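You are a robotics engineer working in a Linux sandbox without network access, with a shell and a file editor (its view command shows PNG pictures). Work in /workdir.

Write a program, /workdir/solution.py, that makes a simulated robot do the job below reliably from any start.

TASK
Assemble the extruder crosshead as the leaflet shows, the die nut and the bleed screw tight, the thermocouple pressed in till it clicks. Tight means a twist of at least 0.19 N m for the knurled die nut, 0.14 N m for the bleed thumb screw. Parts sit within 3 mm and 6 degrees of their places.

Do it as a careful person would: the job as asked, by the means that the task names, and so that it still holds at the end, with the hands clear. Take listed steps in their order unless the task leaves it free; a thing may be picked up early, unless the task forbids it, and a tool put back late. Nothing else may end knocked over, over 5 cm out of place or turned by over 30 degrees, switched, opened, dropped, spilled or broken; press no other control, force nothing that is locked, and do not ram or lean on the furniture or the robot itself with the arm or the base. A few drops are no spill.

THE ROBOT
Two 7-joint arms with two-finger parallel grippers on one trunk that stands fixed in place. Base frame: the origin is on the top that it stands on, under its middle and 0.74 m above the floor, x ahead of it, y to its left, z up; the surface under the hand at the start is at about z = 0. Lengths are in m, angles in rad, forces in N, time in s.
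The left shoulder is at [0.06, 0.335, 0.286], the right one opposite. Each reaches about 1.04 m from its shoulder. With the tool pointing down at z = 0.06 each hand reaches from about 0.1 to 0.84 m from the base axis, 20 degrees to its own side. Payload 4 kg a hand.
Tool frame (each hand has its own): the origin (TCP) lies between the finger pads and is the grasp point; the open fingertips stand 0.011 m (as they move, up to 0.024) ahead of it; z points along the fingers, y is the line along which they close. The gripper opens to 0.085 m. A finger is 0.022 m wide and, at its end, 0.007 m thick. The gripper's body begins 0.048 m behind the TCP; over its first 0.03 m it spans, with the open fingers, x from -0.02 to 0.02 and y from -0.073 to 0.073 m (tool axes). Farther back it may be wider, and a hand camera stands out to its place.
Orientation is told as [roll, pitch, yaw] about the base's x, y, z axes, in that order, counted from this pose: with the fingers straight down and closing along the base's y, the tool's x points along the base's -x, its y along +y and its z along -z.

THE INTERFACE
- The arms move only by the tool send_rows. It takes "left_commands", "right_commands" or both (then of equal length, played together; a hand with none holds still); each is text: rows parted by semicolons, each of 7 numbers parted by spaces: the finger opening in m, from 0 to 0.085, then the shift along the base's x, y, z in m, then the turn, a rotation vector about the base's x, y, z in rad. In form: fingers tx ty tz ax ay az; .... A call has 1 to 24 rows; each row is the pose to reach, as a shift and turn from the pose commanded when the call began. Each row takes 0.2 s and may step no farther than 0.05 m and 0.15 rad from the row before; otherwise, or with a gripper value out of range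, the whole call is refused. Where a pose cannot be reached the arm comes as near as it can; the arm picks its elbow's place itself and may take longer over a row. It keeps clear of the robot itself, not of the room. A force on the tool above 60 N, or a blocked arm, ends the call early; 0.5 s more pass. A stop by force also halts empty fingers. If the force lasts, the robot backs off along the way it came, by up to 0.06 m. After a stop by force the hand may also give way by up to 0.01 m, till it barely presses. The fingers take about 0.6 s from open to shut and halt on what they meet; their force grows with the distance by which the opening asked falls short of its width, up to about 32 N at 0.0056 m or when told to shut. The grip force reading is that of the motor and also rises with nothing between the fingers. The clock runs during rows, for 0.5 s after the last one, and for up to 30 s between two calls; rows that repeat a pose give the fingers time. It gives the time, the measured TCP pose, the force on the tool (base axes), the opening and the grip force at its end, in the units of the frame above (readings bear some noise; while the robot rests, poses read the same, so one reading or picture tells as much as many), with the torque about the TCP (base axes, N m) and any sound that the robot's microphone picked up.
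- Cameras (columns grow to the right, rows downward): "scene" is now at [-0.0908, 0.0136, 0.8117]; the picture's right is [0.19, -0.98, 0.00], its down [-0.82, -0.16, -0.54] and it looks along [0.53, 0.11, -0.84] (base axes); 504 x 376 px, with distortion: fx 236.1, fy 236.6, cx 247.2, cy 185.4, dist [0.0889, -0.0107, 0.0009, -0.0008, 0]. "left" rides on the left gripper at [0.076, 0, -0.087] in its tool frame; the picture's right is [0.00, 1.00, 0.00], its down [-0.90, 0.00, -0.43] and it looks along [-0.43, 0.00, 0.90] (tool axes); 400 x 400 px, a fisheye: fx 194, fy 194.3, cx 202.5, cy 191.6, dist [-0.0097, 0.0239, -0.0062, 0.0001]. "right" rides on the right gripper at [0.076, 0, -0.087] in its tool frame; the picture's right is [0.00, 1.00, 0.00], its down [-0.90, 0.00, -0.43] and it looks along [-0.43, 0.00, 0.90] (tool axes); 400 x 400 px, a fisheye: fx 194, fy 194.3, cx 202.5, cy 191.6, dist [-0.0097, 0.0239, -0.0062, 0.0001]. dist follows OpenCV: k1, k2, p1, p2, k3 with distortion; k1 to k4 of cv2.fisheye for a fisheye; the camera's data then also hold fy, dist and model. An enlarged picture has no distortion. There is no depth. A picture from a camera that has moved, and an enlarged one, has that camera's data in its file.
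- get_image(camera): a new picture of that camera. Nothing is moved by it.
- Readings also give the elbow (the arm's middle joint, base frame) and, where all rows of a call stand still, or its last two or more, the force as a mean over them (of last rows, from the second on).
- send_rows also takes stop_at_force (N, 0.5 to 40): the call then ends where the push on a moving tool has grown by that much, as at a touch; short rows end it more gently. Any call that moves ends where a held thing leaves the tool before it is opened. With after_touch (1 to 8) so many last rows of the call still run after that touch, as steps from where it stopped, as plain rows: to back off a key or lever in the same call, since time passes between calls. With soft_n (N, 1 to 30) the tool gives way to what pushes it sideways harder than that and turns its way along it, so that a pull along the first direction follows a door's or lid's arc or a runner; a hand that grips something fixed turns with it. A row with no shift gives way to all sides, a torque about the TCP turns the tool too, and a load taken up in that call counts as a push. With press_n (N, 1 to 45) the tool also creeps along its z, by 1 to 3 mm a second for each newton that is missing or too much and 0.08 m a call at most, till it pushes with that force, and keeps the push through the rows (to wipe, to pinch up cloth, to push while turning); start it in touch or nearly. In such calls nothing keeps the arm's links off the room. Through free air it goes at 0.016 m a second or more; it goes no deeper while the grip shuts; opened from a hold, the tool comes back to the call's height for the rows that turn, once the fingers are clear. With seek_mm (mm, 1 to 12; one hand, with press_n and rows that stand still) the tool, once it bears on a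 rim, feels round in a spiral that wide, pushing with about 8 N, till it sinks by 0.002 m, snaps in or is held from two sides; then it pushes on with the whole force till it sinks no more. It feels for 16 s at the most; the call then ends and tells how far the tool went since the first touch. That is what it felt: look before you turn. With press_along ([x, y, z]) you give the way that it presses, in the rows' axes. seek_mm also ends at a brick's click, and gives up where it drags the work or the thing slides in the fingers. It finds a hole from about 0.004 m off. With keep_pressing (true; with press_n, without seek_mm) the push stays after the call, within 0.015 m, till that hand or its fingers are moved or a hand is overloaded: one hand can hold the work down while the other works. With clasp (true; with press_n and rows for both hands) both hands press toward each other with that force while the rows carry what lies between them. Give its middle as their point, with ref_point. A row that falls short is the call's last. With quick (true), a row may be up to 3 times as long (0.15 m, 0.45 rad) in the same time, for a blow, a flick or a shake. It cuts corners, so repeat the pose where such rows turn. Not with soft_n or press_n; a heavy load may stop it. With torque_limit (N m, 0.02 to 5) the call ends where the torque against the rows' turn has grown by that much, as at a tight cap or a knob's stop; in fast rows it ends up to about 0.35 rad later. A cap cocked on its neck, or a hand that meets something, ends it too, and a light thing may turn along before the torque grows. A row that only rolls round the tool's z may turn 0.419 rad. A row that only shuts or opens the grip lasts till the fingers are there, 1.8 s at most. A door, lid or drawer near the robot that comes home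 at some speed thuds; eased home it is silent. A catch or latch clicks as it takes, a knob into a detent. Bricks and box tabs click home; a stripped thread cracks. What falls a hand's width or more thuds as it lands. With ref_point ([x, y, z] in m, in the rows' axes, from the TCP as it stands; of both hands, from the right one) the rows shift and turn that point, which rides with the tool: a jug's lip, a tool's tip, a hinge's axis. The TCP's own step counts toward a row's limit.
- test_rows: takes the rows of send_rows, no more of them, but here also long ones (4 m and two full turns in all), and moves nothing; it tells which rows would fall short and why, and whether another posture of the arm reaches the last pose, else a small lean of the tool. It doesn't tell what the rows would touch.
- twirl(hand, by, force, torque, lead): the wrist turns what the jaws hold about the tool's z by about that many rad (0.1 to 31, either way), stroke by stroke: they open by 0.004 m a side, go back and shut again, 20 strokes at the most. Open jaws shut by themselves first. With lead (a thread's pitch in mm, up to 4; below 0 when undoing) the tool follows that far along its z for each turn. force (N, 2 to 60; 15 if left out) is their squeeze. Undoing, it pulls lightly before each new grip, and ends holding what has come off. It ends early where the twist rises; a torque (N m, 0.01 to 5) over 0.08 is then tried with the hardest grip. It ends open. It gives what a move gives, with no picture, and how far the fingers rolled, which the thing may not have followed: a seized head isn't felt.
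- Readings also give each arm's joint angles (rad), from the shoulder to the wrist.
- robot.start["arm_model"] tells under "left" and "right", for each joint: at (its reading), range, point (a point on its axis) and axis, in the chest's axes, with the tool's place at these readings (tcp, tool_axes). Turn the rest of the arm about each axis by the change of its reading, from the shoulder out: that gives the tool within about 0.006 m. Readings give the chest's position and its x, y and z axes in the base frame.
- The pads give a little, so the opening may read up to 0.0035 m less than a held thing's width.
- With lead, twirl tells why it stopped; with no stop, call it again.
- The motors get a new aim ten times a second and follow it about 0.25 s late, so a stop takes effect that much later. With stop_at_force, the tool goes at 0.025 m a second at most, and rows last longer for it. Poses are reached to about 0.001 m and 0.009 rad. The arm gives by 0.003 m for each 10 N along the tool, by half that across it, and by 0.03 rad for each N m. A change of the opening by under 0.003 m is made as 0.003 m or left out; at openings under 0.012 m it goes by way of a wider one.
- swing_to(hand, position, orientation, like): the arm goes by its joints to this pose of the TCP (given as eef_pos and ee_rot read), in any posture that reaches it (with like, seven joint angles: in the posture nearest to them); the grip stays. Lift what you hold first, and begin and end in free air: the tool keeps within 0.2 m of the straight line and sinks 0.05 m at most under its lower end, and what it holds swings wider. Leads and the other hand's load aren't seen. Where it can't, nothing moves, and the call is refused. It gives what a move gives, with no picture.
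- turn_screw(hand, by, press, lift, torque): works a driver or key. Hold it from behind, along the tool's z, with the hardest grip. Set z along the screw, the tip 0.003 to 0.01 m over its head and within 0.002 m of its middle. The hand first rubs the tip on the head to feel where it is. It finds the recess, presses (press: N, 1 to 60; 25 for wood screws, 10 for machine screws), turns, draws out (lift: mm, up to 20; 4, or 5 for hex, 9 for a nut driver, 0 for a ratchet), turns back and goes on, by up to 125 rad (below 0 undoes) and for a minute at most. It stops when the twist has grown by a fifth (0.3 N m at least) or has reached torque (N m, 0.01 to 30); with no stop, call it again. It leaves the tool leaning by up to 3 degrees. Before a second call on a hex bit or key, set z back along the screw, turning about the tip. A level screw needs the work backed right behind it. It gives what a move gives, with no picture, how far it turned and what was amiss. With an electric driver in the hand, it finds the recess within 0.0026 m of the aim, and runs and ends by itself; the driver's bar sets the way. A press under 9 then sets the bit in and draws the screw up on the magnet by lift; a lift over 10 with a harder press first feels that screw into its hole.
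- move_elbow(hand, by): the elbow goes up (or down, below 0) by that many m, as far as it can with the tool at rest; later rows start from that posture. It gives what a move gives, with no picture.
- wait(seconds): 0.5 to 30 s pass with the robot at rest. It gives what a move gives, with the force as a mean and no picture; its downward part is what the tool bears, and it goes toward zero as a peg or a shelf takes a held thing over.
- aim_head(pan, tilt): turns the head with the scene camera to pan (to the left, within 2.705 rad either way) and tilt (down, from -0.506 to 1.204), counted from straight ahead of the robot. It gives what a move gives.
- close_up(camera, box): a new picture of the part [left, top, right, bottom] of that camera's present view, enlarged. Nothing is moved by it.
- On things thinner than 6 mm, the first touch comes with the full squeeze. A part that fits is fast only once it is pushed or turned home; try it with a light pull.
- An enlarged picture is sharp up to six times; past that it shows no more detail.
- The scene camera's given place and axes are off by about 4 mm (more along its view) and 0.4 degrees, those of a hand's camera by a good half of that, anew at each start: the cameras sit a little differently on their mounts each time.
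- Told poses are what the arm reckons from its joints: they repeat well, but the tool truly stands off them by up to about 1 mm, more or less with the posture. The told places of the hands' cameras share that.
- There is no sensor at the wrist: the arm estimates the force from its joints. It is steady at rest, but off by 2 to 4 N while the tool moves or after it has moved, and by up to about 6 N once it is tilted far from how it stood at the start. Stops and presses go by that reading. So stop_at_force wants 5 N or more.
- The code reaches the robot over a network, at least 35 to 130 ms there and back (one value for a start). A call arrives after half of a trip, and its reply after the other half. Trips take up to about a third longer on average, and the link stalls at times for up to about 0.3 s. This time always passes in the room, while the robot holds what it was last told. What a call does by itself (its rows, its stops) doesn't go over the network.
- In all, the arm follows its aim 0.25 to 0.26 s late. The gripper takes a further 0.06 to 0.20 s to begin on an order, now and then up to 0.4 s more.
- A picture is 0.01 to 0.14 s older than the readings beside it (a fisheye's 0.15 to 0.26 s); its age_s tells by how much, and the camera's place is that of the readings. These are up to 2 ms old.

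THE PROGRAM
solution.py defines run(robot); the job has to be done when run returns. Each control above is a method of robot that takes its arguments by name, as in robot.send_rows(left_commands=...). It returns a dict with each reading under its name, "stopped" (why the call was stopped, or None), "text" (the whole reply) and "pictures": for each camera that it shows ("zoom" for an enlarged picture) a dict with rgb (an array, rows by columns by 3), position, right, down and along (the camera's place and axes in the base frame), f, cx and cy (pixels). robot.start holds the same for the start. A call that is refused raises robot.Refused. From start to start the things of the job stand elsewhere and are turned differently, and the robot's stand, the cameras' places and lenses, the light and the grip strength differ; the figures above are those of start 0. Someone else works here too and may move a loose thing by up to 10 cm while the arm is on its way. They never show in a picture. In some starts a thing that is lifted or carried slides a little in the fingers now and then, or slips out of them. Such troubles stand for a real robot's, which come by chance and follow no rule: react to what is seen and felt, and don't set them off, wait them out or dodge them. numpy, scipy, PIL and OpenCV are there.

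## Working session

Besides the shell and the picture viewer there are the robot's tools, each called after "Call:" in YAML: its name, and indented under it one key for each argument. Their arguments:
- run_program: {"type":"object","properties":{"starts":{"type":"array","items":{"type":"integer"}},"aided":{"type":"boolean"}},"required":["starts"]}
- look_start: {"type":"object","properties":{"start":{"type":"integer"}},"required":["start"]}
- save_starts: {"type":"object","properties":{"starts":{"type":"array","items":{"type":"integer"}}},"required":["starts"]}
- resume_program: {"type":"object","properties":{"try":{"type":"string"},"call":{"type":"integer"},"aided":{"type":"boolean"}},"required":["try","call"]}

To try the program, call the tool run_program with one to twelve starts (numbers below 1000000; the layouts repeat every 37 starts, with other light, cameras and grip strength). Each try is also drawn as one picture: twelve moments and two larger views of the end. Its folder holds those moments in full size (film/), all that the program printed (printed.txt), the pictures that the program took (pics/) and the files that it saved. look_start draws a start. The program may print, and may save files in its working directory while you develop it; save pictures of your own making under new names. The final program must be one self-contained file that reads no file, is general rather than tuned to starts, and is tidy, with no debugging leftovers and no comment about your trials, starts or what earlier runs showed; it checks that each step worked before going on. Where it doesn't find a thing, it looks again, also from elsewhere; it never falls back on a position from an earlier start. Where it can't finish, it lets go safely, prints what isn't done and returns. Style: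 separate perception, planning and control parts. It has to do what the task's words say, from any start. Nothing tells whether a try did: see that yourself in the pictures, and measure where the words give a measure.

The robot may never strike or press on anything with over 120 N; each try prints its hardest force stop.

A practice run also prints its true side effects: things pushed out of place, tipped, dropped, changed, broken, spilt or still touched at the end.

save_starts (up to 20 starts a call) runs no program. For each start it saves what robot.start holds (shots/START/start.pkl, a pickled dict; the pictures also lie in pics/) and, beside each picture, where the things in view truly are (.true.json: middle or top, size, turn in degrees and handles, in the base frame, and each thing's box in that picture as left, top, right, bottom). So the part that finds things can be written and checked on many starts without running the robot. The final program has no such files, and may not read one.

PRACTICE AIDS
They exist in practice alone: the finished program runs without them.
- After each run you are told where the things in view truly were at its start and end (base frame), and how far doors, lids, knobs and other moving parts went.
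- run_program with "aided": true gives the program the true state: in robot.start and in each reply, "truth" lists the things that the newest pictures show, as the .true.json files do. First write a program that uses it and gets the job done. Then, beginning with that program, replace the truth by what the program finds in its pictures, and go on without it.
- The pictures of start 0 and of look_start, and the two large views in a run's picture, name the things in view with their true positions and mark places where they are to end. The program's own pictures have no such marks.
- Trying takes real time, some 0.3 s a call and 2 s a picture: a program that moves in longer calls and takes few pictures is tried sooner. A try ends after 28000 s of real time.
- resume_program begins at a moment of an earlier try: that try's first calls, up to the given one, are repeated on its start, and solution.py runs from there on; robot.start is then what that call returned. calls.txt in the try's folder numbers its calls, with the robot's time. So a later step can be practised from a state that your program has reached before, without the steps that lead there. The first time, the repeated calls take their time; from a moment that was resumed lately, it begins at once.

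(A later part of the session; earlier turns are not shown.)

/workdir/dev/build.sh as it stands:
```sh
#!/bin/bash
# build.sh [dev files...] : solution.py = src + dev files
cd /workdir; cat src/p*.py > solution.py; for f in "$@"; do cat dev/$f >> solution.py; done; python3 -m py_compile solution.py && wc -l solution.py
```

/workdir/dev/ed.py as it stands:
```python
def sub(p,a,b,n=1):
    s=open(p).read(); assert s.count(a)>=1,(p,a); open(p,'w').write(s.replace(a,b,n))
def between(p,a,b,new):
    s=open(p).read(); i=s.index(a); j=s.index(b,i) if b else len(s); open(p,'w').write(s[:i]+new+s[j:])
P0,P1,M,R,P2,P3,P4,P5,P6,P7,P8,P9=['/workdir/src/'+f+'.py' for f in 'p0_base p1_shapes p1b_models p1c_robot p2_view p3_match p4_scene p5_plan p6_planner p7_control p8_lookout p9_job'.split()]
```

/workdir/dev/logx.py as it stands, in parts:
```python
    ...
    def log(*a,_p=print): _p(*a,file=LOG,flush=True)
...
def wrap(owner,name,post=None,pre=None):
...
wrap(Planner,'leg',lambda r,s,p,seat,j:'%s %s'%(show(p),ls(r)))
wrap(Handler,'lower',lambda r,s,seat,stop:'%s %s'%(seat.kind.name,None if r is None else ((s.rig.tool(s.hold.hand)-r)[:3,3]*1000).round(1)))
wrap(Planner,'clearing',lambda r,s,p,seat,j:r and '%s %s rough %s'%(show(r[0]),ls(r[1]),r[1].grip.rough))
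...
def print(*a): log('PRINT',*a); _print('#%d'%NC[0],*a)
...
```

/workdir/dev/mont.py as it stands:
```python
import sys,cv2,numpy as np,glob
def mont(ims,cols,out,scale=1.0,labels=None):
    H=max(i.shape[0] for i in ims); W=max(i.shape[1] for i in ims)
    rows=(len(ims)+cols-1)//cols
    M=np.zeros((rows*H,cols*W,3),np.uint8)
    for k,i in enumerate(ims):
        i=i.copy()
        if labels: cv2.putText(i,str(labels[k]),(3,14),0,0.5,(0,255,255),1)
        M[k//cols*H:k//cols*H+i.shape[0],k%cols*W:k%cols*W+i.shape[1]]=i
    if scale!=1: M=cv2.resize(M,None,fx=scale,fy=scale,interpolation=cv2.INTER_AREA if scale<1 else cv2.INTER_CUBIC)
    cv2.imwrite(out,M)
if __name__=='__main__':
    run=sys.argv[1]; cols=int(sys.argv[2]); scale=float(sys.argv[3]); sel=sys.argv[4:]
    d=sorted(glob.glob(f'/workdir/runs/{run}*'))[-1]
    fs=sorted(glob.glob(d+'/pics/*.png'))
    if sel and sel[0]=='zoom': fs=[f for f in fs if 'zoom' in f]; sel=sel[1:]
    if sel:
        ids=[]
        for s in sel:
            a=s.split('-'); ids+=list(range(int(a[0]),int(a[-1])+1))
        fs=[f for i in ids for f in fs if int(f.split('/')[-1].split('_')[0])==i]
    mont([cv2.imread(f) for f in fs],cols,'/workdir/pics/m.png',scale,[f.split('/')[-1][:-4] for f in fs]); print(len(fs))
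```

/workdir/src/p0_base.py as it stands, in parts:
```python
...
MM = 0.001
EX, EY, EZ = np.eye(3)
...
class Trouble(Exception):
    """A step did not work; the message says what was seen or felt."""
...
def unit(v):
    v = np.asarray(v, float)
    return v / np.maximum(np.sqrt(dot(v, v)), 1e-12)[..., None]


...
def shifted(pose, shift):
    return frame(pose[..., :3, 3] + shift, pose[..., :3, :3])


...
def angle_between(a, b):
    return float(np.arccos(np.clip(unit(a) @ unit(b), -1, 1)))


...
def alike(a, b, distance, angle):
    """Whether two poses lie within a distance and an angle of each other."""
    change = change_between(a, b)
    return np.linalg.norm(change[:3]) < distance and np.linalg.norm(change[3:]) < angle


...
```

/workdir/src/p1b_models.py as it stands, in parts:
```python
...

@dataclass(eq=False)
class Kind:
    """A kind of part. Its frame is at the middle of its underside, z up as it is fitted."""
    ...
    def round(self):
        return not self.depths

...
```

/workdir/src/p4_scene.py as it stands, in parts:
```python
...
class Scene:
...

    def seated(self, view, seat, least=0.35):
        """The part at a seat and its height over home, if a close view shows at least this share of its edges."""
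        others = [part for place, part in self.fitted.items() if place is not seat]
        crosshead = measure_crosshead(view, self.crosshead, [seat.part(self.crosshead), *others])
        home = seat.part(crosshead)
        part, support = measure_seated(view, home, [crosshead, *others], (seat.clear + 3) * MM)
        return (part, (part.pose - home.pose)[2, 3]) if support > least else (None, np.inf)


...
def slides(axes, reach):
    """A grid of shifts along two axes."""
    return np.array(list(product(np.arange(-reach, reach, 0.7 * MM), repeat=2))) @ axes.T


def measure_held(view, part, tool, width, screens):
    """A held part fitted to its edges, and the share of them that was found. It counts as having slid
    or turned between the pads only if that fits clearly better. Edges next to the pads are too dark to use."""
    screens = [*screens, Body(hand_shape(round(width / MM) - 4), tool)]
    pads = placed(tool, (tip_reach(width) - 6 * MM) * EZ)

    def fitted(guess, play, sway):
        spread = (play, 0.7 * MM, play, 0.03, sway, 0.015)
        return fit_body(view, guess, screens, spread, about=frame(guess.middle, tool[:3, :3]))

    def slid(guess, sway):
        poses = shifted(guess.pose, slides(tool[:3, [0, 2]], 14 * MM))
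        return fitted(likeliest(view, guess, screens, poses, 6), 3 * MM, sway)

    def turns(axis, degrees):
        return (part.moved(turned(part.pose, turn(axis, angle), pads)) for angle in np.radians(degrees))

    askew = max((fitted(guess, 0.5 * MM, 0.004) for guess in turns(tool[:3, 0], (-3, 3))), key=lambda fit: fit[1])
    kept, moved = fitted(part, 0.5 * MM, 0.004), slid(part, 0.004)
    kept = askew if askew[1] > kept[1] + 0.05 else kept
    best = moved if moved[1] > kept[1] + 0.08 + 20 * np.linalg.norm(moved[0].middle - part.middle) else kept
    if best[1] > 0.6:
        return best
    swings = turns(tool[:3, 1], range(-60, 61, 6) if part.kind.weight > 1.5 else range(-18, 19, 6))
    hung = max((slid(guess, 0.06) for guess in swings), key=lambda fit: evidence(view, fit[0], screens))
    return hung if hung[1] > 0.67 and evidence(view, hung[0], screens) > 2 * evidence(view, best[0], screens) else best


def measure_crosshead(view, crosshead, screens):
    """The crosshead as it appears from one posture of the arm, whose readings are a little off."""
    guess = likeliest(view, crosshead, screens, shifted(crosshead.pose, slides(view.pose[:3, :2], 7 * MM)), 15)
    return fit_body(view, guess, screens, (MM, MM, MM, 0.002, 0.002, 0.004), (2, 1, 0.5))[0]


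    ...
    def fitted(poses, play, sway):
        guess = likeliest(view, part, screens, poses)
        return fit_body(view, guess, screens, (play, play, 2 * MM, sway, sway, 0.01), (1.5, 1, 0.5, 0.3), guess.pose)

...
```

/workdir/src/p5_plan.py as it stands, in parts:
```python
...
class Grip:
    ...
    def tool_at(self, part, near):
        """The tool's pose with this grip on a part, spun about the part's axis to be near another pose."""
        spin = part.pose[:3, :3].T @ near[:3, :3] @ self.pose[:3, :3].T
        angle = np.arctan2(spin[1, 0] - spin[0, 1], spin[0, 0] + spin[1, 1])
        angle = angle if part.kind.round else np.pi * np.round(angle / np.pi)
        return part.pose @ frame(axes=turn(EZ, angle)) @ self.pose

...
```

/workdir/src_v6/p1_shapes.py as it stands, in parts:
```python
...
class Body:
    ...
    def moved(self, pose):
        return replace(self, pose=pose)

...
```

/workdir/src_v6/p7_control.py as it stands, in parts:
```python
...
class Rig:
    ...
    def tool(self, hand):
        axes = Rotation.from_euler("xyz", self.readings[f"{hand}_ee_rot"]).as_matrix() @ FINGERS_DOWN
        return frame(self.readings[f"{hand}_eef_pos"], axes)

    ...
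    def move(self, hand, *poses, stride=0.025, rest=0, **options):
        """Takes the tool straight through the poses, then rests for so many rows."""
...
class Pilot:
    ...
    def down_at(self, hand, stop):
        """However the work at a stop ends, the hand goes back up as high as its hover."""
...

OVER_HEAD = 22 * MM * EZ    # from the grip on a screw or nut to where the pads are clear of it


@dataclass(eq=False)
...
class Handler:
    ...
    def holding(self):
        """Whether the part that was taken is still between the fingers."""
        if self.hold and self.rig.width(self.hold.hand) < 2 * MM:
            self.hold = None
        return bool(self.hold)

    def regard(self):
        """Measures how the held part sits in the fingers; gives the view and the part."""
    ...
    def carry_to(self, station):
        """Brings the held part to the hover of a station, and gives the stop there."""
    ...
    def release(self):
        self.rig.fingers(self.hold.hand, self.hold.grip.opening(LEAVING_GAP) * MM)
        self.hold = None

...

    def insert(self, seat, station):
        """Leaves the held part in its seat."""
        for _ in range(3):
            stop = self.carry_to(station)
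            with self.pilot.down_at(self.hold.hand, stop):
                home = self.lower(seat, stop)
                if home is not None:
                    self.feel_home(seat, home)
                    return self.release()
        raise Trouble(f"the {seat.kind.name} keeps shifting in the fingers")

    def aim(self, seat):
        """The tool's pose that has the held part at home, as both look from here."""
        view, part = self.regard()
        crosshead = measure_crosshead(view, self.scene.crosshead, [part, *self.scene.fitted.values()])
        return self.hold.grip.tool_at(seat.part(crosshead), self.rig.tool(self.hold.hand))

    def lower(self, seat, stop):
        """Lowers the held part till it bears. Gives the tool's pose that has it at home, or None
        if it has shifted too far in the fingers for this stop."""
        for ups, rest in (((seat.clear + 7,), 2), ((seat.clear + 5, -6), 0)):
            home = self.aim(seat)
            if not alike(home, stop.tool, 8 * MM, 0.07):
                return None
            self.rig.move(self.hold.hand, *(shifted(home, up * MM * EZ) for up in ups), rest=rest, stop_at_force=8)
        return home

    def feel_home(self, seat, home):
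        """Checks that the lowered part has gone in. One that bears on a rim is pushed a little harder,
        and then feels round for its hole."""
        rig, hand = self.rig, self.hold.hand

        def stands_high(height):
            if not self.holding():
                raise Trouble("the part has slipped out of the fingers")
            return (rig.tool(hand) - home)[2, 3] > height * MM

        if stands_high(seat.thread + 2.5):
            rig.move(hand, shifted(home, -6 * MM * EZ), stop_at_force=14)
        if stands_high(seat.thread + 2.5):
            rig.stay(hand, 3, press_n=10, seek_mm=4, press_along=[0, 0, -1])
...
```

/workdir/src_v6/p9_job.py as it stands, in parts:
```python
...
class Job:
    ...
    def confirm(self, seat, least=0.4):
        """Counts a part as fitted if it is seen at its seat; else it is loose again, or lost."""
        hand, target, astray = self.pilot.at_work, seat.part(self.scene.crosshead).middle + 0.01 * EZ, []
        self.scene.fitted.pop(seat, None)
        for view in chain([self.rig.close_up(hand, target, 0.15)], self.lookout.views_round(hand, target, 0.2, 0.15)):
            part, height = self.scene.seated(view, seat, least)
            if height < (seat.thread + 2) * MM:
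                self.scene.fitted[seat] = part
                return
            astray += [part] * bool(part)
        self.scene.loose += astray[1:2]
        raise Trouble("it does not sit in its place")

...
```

```bash
cd /workdir/dev; export OMP_NUM_THREADS=1 OPENBLAS_NUM_THREADS=1; python3 - <<'E'
from ed import *
sub(P4,"poses, 6), 3 * MM, sway)","poses, 20), 1.5 * MM, sway)")
sub(P4,"    best = moved if moved[1] > kept[1] + 0.08 + 20 * np.linalg.norm(moved[0].middle - part.middle) else kept\n",
"""    doubt = 0.06 + 0.24 * min(np.linalg.norm(moved[0].middle - part.middle) / (5 * MM), 1) ** 2
    best = moved if moved[1] > kept[1] + doubt else kept
""")
between(P7,'    def insert(self','    def seated(self','''    def insert(self, seat, station):
        """Leaves the held part in its seat. Where it meets the rim, it is lifted and tried a little aside."""
        misses = []
        for _ in range(LANDINGS):
            stop = self.carry_to(station)
            with self.pilot.down_at(self.hold.hand, stop):
                home = self.lower(seat, stop, next_spot(misses, stop.tool[:3, 1]))
                if home is not None:
                    if self.sinks(seat, home):
                        return self.release()
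                    misses.append((self.rig.tool(self.hold.hand) - home)[:3, 3] * (1, 1, 0))
        self.planner.shunned.append(stop.tool)
        raise Trouble(f"the {seat.kind.name} does not go in")

    def aim(self, seat):
        """The tool's pose that has the held part at home, as both look from here."""
        view, part = self.regard()
        crosshead = measure_crosshead(view, self.scene.crosshead, [part, *self.scene.fitted.values()])
        return self.hold.grip.tool_at(seat.part(crosshead), self.rig.tool(self.hold.hand))

    def lower(self, seat, stop, aside):
        """Lowers the held part till it bears. Gives the tool's pose that has it at home, or None
        if it has shifted too far in the fingers for this stop."""
        for ups, rest in (((seat.clear + 7,), 2), ((seat.clear + 5, -6), 0)):
            home = self.aim(seat)
            if not alike(home, stop.tool, 8 * MM, 0.07):
                return None
            poses = (shifted(home, aside + up * MM * EZ) for up in ups)
            self.rig.move(self.hold.hand, *poses, rest=rest, stop_at_force=8)
        return home

    def sinks(self, seat, home):
        """Whether the lowered part has gone in, if need be after a harder push."""
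        rig, hand = self.rig, self.hold.hand

        def height():
            if not self.holding():
                raise Trouble("the part has slipped out of the fingers")
            return (rig.tool(hand) - home)[2, 3] / MM - seat.thread

        if height() > 2.5:
            rig.move(hand, shifted(rig.tool(hand), -(height() + 6) * MM * EZ), stop_at_force=14)
        return height() < max(2.5, (seat.mouth - seat.thread) / 4)

''')
sub(P7,"# from the grip on a screw or nut to where the pads are clear of it\n","# from the grip on a screw or nut to where the pads are clear of it\nLANDINGS = 9                # how often a part is tried at its seat before it is gripped anew\n")
sub(P5,'''@dataclass(eq=False)
class Stop:''','''def next_spot(misses, closing):
    """The level shift, from where a hole was thought to be, at which it is likeliest to be found after
    some misses. A held part's place is known best along the line on which the fingers close."""
    across = unit(np.cross(closing, EZ))
    spots = slides(np.c_[across, np.cross(across, EZ)], 4.2 * MM)
    odds = np.exp(-((spots @ across / (2.2 * MM)) ** 2 + (spots @ closing / (1.1 * MM)) ** 2))
    for miss in misses:
        odds *= 1 - 0.95 * np.exp(-(np.linalg.norm(spots - miss, axis=1) / (1.1 * MM)) ** 4)
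    return spots[odds.argmax()]


@dataclass(eq=False)
class Stop:''')
sub(P9,"if height < (seat.thread + 2) * MM:","if height < (seat.thread + 2) * MM and angle_between(part.axis, EZ) < 0.08:")
sub('logx.py',"wrap(Handler,'lower',lambda r,s,seat,stop:'%s %s'%(seat.kind.name,","wrap(Handler,'lower',lambda r,s,seat,stop,aside:'%s aside %s %s'%(seat.kind.name,'%.1f,%.1f'%tuple(aside[:2]*1000),")
E
python3 - <<'E'
from dv import *
rg=np.random.default_rng(0); m=[]
for k in range(9): s=next_spot(m,EY); m.append(s); print((s*1000).round(1),end=' ')
for cap in (.6,.9,1.2):
  N=[]
  for t in range(1000):
    hole=np.r_[rg.normal(0,1.2),rg.normal(0,.5),0]*MM; m=[]
    for k in range(9):
        s=next_spot(m,EY)+np.r_[rg.normal(0,.4,2),0]*MM
        if np.linalg.norm(s+np.r_[rg.normal(0,.25,2),0]*MM-hole)<cap*MM: break
        m.append(s)
    N.append(len(m))
  print('\n',cap,np.bincount(N)/1000)
E
```

```text
[0. 0. 0.] [-1.4  0.   0. ] [1.4 0.  0. ] [-2.8  0.   0. ] [2.8 0.  0. ] [0.  1.4 0. ] [ 0.  -1.4  0. ] [-1.4  1.4  0. ] [-1.4 -1.4  0. ] 
 0.6 [0.191 0.112 0.073 0.052 0.052 0.045 0.029 0.021 0.019 0.406]

 0.9 [0.337 0.193 0.137 0.088 0.058 0.042 0.028 0.024 0.015 0.078]

 1.2 [0.538 0.199 0.126 0.04  0.029 0.023 0.012 0.011 0.005 0.017]
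```

```bash
cd /workdir/runs; for d in 011* 012* 013_start* 014_start* 015_start*; do python3 - $d <<'E'
import sys,re
L=open(sys.argv[1]+'/log.txt').read().split('\n'); step=''; t0=None; last=''
for k,l in enumerate(L):
    if l.startswith('====='): step=l.split('#')[0][6:]
    m=re.match(r'  #(\d+) ([\d.]+) (\w+) \w .*?(\[[^\]]*\]) w([\d.]+)',l)
    if m: last=m
    if l.strip().startswith('measure ') and last: t0=(float(last[2]),last[4])
    if 'left the tool' in l or 'thud' in l: print(sys.argv[1],step,'#'+last[1],last[3],'at',last[4],'since pinpoint %.0fs'%(float(last[2])-t0[0]) if t0 else '',t0 and t0[1],l.strip()[:50])
E
done
```

```text
012_start3 screen slide  #149 send_rows at [132.5 494.5 156. ] since pinpoint 5s [131.8 494.1 116.7] | stopped in row 6 (left hand): the held thing lef
013_start3 cartridge heater  #78 send_rows at [315.8 196.5 141.3] since pinpoint 5s [315.8 197.5 113.2] | stopped in row 5 (right hand): the held thing le
013_start3 thermocouple  #559 swing_to at [345.8  23.1 145.9] since pinpoint 9s [291.9 251.7  88.4] | heard: thud
013_start3 thermocouple  #559 swing_to at [345.8  23.1 145.9] since pinpoint 9s [291.9 251.7  88.4] | stopped (right hand): the held thing left the to
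013_start3 thermocouple  #559 swing_to at [345.8  23.1 145.9] since pinpoint 9s [291.9 251.7  88.4] PRINT Fitting the thermocouple: the right arm was 
014_start28 thermocouple  #304 send_rows at [541.5 -31.9 287.4] since pinpoint 41s [319.2 172.9  71.3] | heard: thud
015_start31 thermocouple  #155 swing_to at [283.4  47.3 130. ] since pinpoint 10s [530.2 -78.1  75.7] | heard: thud
015_start31 thermocouple  #155 swing_to at [283.4  47.3 130. ] since pinpoint 10s [530.2 -78.1  75.7] | stopped (right hand): the held thing left the to
015_start31 thermocouple  #155 swing_to at [283.4  47.3 130. ] since pinpoint 10s [530.2 -78.1  75.7] PRINT Fitting the thermocouple: the right arm was 
015_start31 thermocouple  #177 send_rows at [597.9  67.3  97.6] since pinpoint 36s [291.3  51.4  74.3] | stopped in row 3 (right hand): the held thing le
015_start31 thermocouple  #202 swing_to at [425.7 240.4 414.2] since pinpoint 10s [611.1 -54.8  74.1] | heard: thud
015_start31 thermocouple  #202 swing_to at [425.7 240.4 414.2] since pinpoint 10s [611.1 -54.8  74.1] | stopped (right hand): the held thing left the to
015_start31 thermocouple  #202 swing_to at [425.7 240.4 414.2] since pinpoint 10s [611.1 -54.8  74.1] PRINT Fitting the thermocouple: the right arm was 
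015_start31 flow cartridge  #370 swing_to at [507.2  24.5 195.6] since pinpoint 9s [319.8 -45.6 128.6] | stopped (left hand): the held thing left the too
015_start31 flow cartridge  #370 swing_to at [507.2  24.5 195.6] since pinpoint 9s [319.8 -45.6 128.6] PRINT Fitting the flow cartridge: the left arm was
015_start31 thrust ring  #498 swing_to at [540.6  50.3 184.4] since pinpoint 10s [128.   -8.8  71.9] | stopped (left hand): the held thing left the too
015_start31 thrust ring  #498 swing_to at [540.6  50.3 184.4] since pinpoint 10s [128.   -8.8  71.9] PRINT Fitting the thrust ring: the left arm was st
015_start31 thrust ring  #500 swing_to at [533.1  44.2 224.1] since pinpoint 12s [128.   -8.8  71.9] | heard: thud, thud
015_start8 cartridge heater  #98 swing_to at [ 193.3 -137.7  173.4] since pinpoint 9s [147.5  -1.3 113.8] | stopped (left hand): the held thing left the too
015_start8 cartridge heater  #98 swing_to at [ 193.3 -137.7  173.4] since pinpoint 9s [147.5  -1.3 113.8] PRINT Fitting the cartridge heater: the left arm w
015_start8 flow cartridge  #323 send_rows at [ 361.1 -477.3  153.3] since pinpoint 5s [ 361.4 -477.3  128.4] | stopped in row 5 (right hand): the held thing le
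015_start9 cartridge heater  #96 send_rows at [393.3  25.8 168.7] since pinpoint 6s [392.5  26.4 113.2] | stopped in row 7 (left hand): the held thing lef
015_start9 bleed screw  #238 send_rows at [192.2 282.9 127.1] since pinpoint 6s [193.  283.3  87.3] | stopped in row 6 (right hand): the held thing le
```

```bash
cd /workdir; export OMP_NUM_THREADS=1 OPENBLAS_NUM_THREADS=1; awk 'length>120{print FILENAME": "FNR}' src/*.py; dev/build.sh logx.py; cat dev/fake.py | head -60; cd dev; timeout 500 python3 fake.py 9 2>&1 | tail -8
```

```text
2633 solution.py
"""kinematic stand-in for smoke tests: start pictures of a shot, crude renderings"""
from train import *
class Refused(Exception): pass
class Fake:
    Refused=Refused
    def __init__(s,n):
        s.start,T=shot(n); S=s.start; s.arms={h:Arm(S['arm_model'][h],np.array(S['chest position'])) for h in HANDS}
        s.q={h:np.array(S[h+'_joint angles']) for h in HANDS}; s.w={h:.085 for h in HANDS}; s.t=0; s.held=None
        X=pickle.load(open('/workdir/dev/bench0.pkl','rb'))[n][0]
        s.bodies=[Body(CROSSHEAD,X),Body(RACK,X@RACK_PLACE),trueleaf(T),Body(WALL,X)]+[truepart(t) for t in T if t['name']!='leaflet']
    def reply(s,**k):
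        r={**dict(time_s=s.t,stopped=None,text='',pictures={}),**k}
        if s.held: s.held[1].pose=s.arms[s.held[0]].tool_pose(s.q[s.held[0]])@s.held[2]
        for h in HANDS:
            P=s.arms[h].tool_pose(s.q[h]); r.update({h+'_eef_pos':P[:3,3],h+'_ee_rot':Rotation.from_matrix(P[:3,:3]@FINGERS_DOWN).as_euler('xyz'),h+'_width':s.w[h],h+'_wrist_force':[0,0,0],h+'_joint angles':s.q[h]})
        return r
    def swing_to(s,hand,like,**k): s.t+=.7+3.2*np.abs(like-s.q[hand]).max(); s.q[hand]=np.array(like); return s.reply()
    def send_rows(s,left_commands=None,right_commands=None,**k):
        h='left' if left_commands else 'right'; rows=np.array([r.split() for r in (left_commands or right_commands).split(';')],float); P=s.arms[h].tool_pose(s.q[h])
        if k.get('stop_at_force') and s.held and rows[-1,3]<-.005 and (rows[-1]!=rows[-2]).any(): rows[-1,3]+=.006-(.008*(s.held[1].kind in (SCREW,NUT))*-1 if 0 else 0)
        for r in rows: s.q[h]=s.arms[h].follow(s.q[h],frame(P[:3,3]+r[1:4],Rotation.from_rotvec(r[4:]).as_matrix()@P[:3,:3]))[0][0]
        P=s.arms[h].tool_pose(s.q[h])
        if r[0]>0: s.w[h]=r[0]; s.held=None if s.held and s.held[0]==h else s.held
        elif not s.held and s.w[h]>0 and not k:
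            s.w[h]=0
            for b in s.bodies[4:]:
                L=local(P,b.skin(.001)); m=(abs(L[:,0])<.011)&(L[:,2]<.022)&(L[:,2]>-.015)&(abs(L[:,1])<.04)
                if m.any(): s.w[h]=np.ptp(L[m,1]); s.held=(h,b,inverse(P)@b.pose)
        s.t+=.5+.2*len(rows); return s.reply(text='heard: snap' if k.get('press_n',0)>15 else '')
    def twirl(s,**k): s.w[k['hand']]=.07; return s.reply(stopped='the twist',**{'fingers rolled':0.})
    def wait(s,seconds): return s.reply()
    def aim_head(s,pan,tilt): return s.reply()
    def get_image(s,camera): r=s.reply(); r['pictures']={camera:s.start['pictures'][camera]}; return r
    def close_up(s,camera,box):
        p=s.start['pictures'][camera]; v=View(p); P=v.told if camera=='scene' else s.arms[camera].tool_pose(s.q[camera])@HAND_CAMERA; z=v.size[0]/(box[2]-box[0])
        pic=dict(rgb=p['rgb'],position=P[:3,3],right=P[:3,0],down=P[:3,1],along=P[:3,2],f=p['f']*z,cx=(p['cx']-box[0])*z,cy=(p['cy']-box[1])*z); v=View(pic)
        px=np.stack(np.meshgrid(*map(np.arange,v.size)),-1); rays=unit(np.dstack([(px-v.centre)/v.focal,np.ones(px.shape[:2])])@P[:3,:3].T)
        D=np.full(px.shape[:2],9.); t=np.zeros(px.shape[:2]+(3,))
        for b in s.bodies:
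            d,L=looks_of(b,v.eye,rays)
            for l in np.unique(L[L>=0]): t[(L==l)&(d<D)]=TINTS[MATERIALS[l//2]][l%2][:3]
            D=np.minimum(D,d)
        t+=(4.7,-.15,-.19); g=t[...,0]-(t[...,1]+t[...,2])/3
        pic['rgb']=np.uint8(np.clip(np.exp(np.dstack([g+t[...,1],g,g+t[...,2]]))-10,0,255)); r=s.reply(); r['pictures']={'zoom':pic}; return r
REPLAY=1; log=print
exec(open('/workdir/dev/logx.py').read())
if __name__=='__main__':
    os.chdir('/tmp'); run(Fake(int(sys.argv[1])))
  #395 512.7 send_rows l {'stop_at_force': 10} [ 251.7 -157.3  134. ] w70.0 F [0 0 0] q [ 1.43  0.69  0.4   1.49 -0.29  1.02 -1.75]
  #396 512.7 twirl l {'by': 3.141592653589793, 'force': 15, 'torque': 0.3, 'lead': 2} [ 251.7 -157.3  134. ] w70.0 F [0 0 0] q [ 1.43  0.69  0.4   1.49 -0.29  1.02 -1.75]
  #397 516.2 send_rows l  [ 251.7 -157.3  156. ] w70.0 F [0 0 0] q [ 1.19  0.64  0.    1.45 -0.    1.05 -0.41]
  #398 close_up {'camera': 'left', 'box': [107, 111, 298, 301]}
  #399 518.1 send_rows l  [ 251.8 -157.3  224.3] w70.0 F [0 0 0] q [ 1.19  0.57  0.    1.34 -0.    1.23 -0.41]
  #400 521.8 swing_to l  [512.4 214.8 444.6] w70.0 F [0 0 0] q [0. 0. 0. 0. 0. 0. 0.]
  #401 525.5 swing_to l  [309.6 538.6 609.6] w70.0 F [0 0 0] q [0. 0. 0. 0. 0. 0. 0.]
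cpu 147s mem 242MB
```

```bash
cd /workdir; cp -r src src_v7; rm dev/holds_p.pkl dev/holds_t.pkl dev/items.pkl
```

```text
(no output)
```

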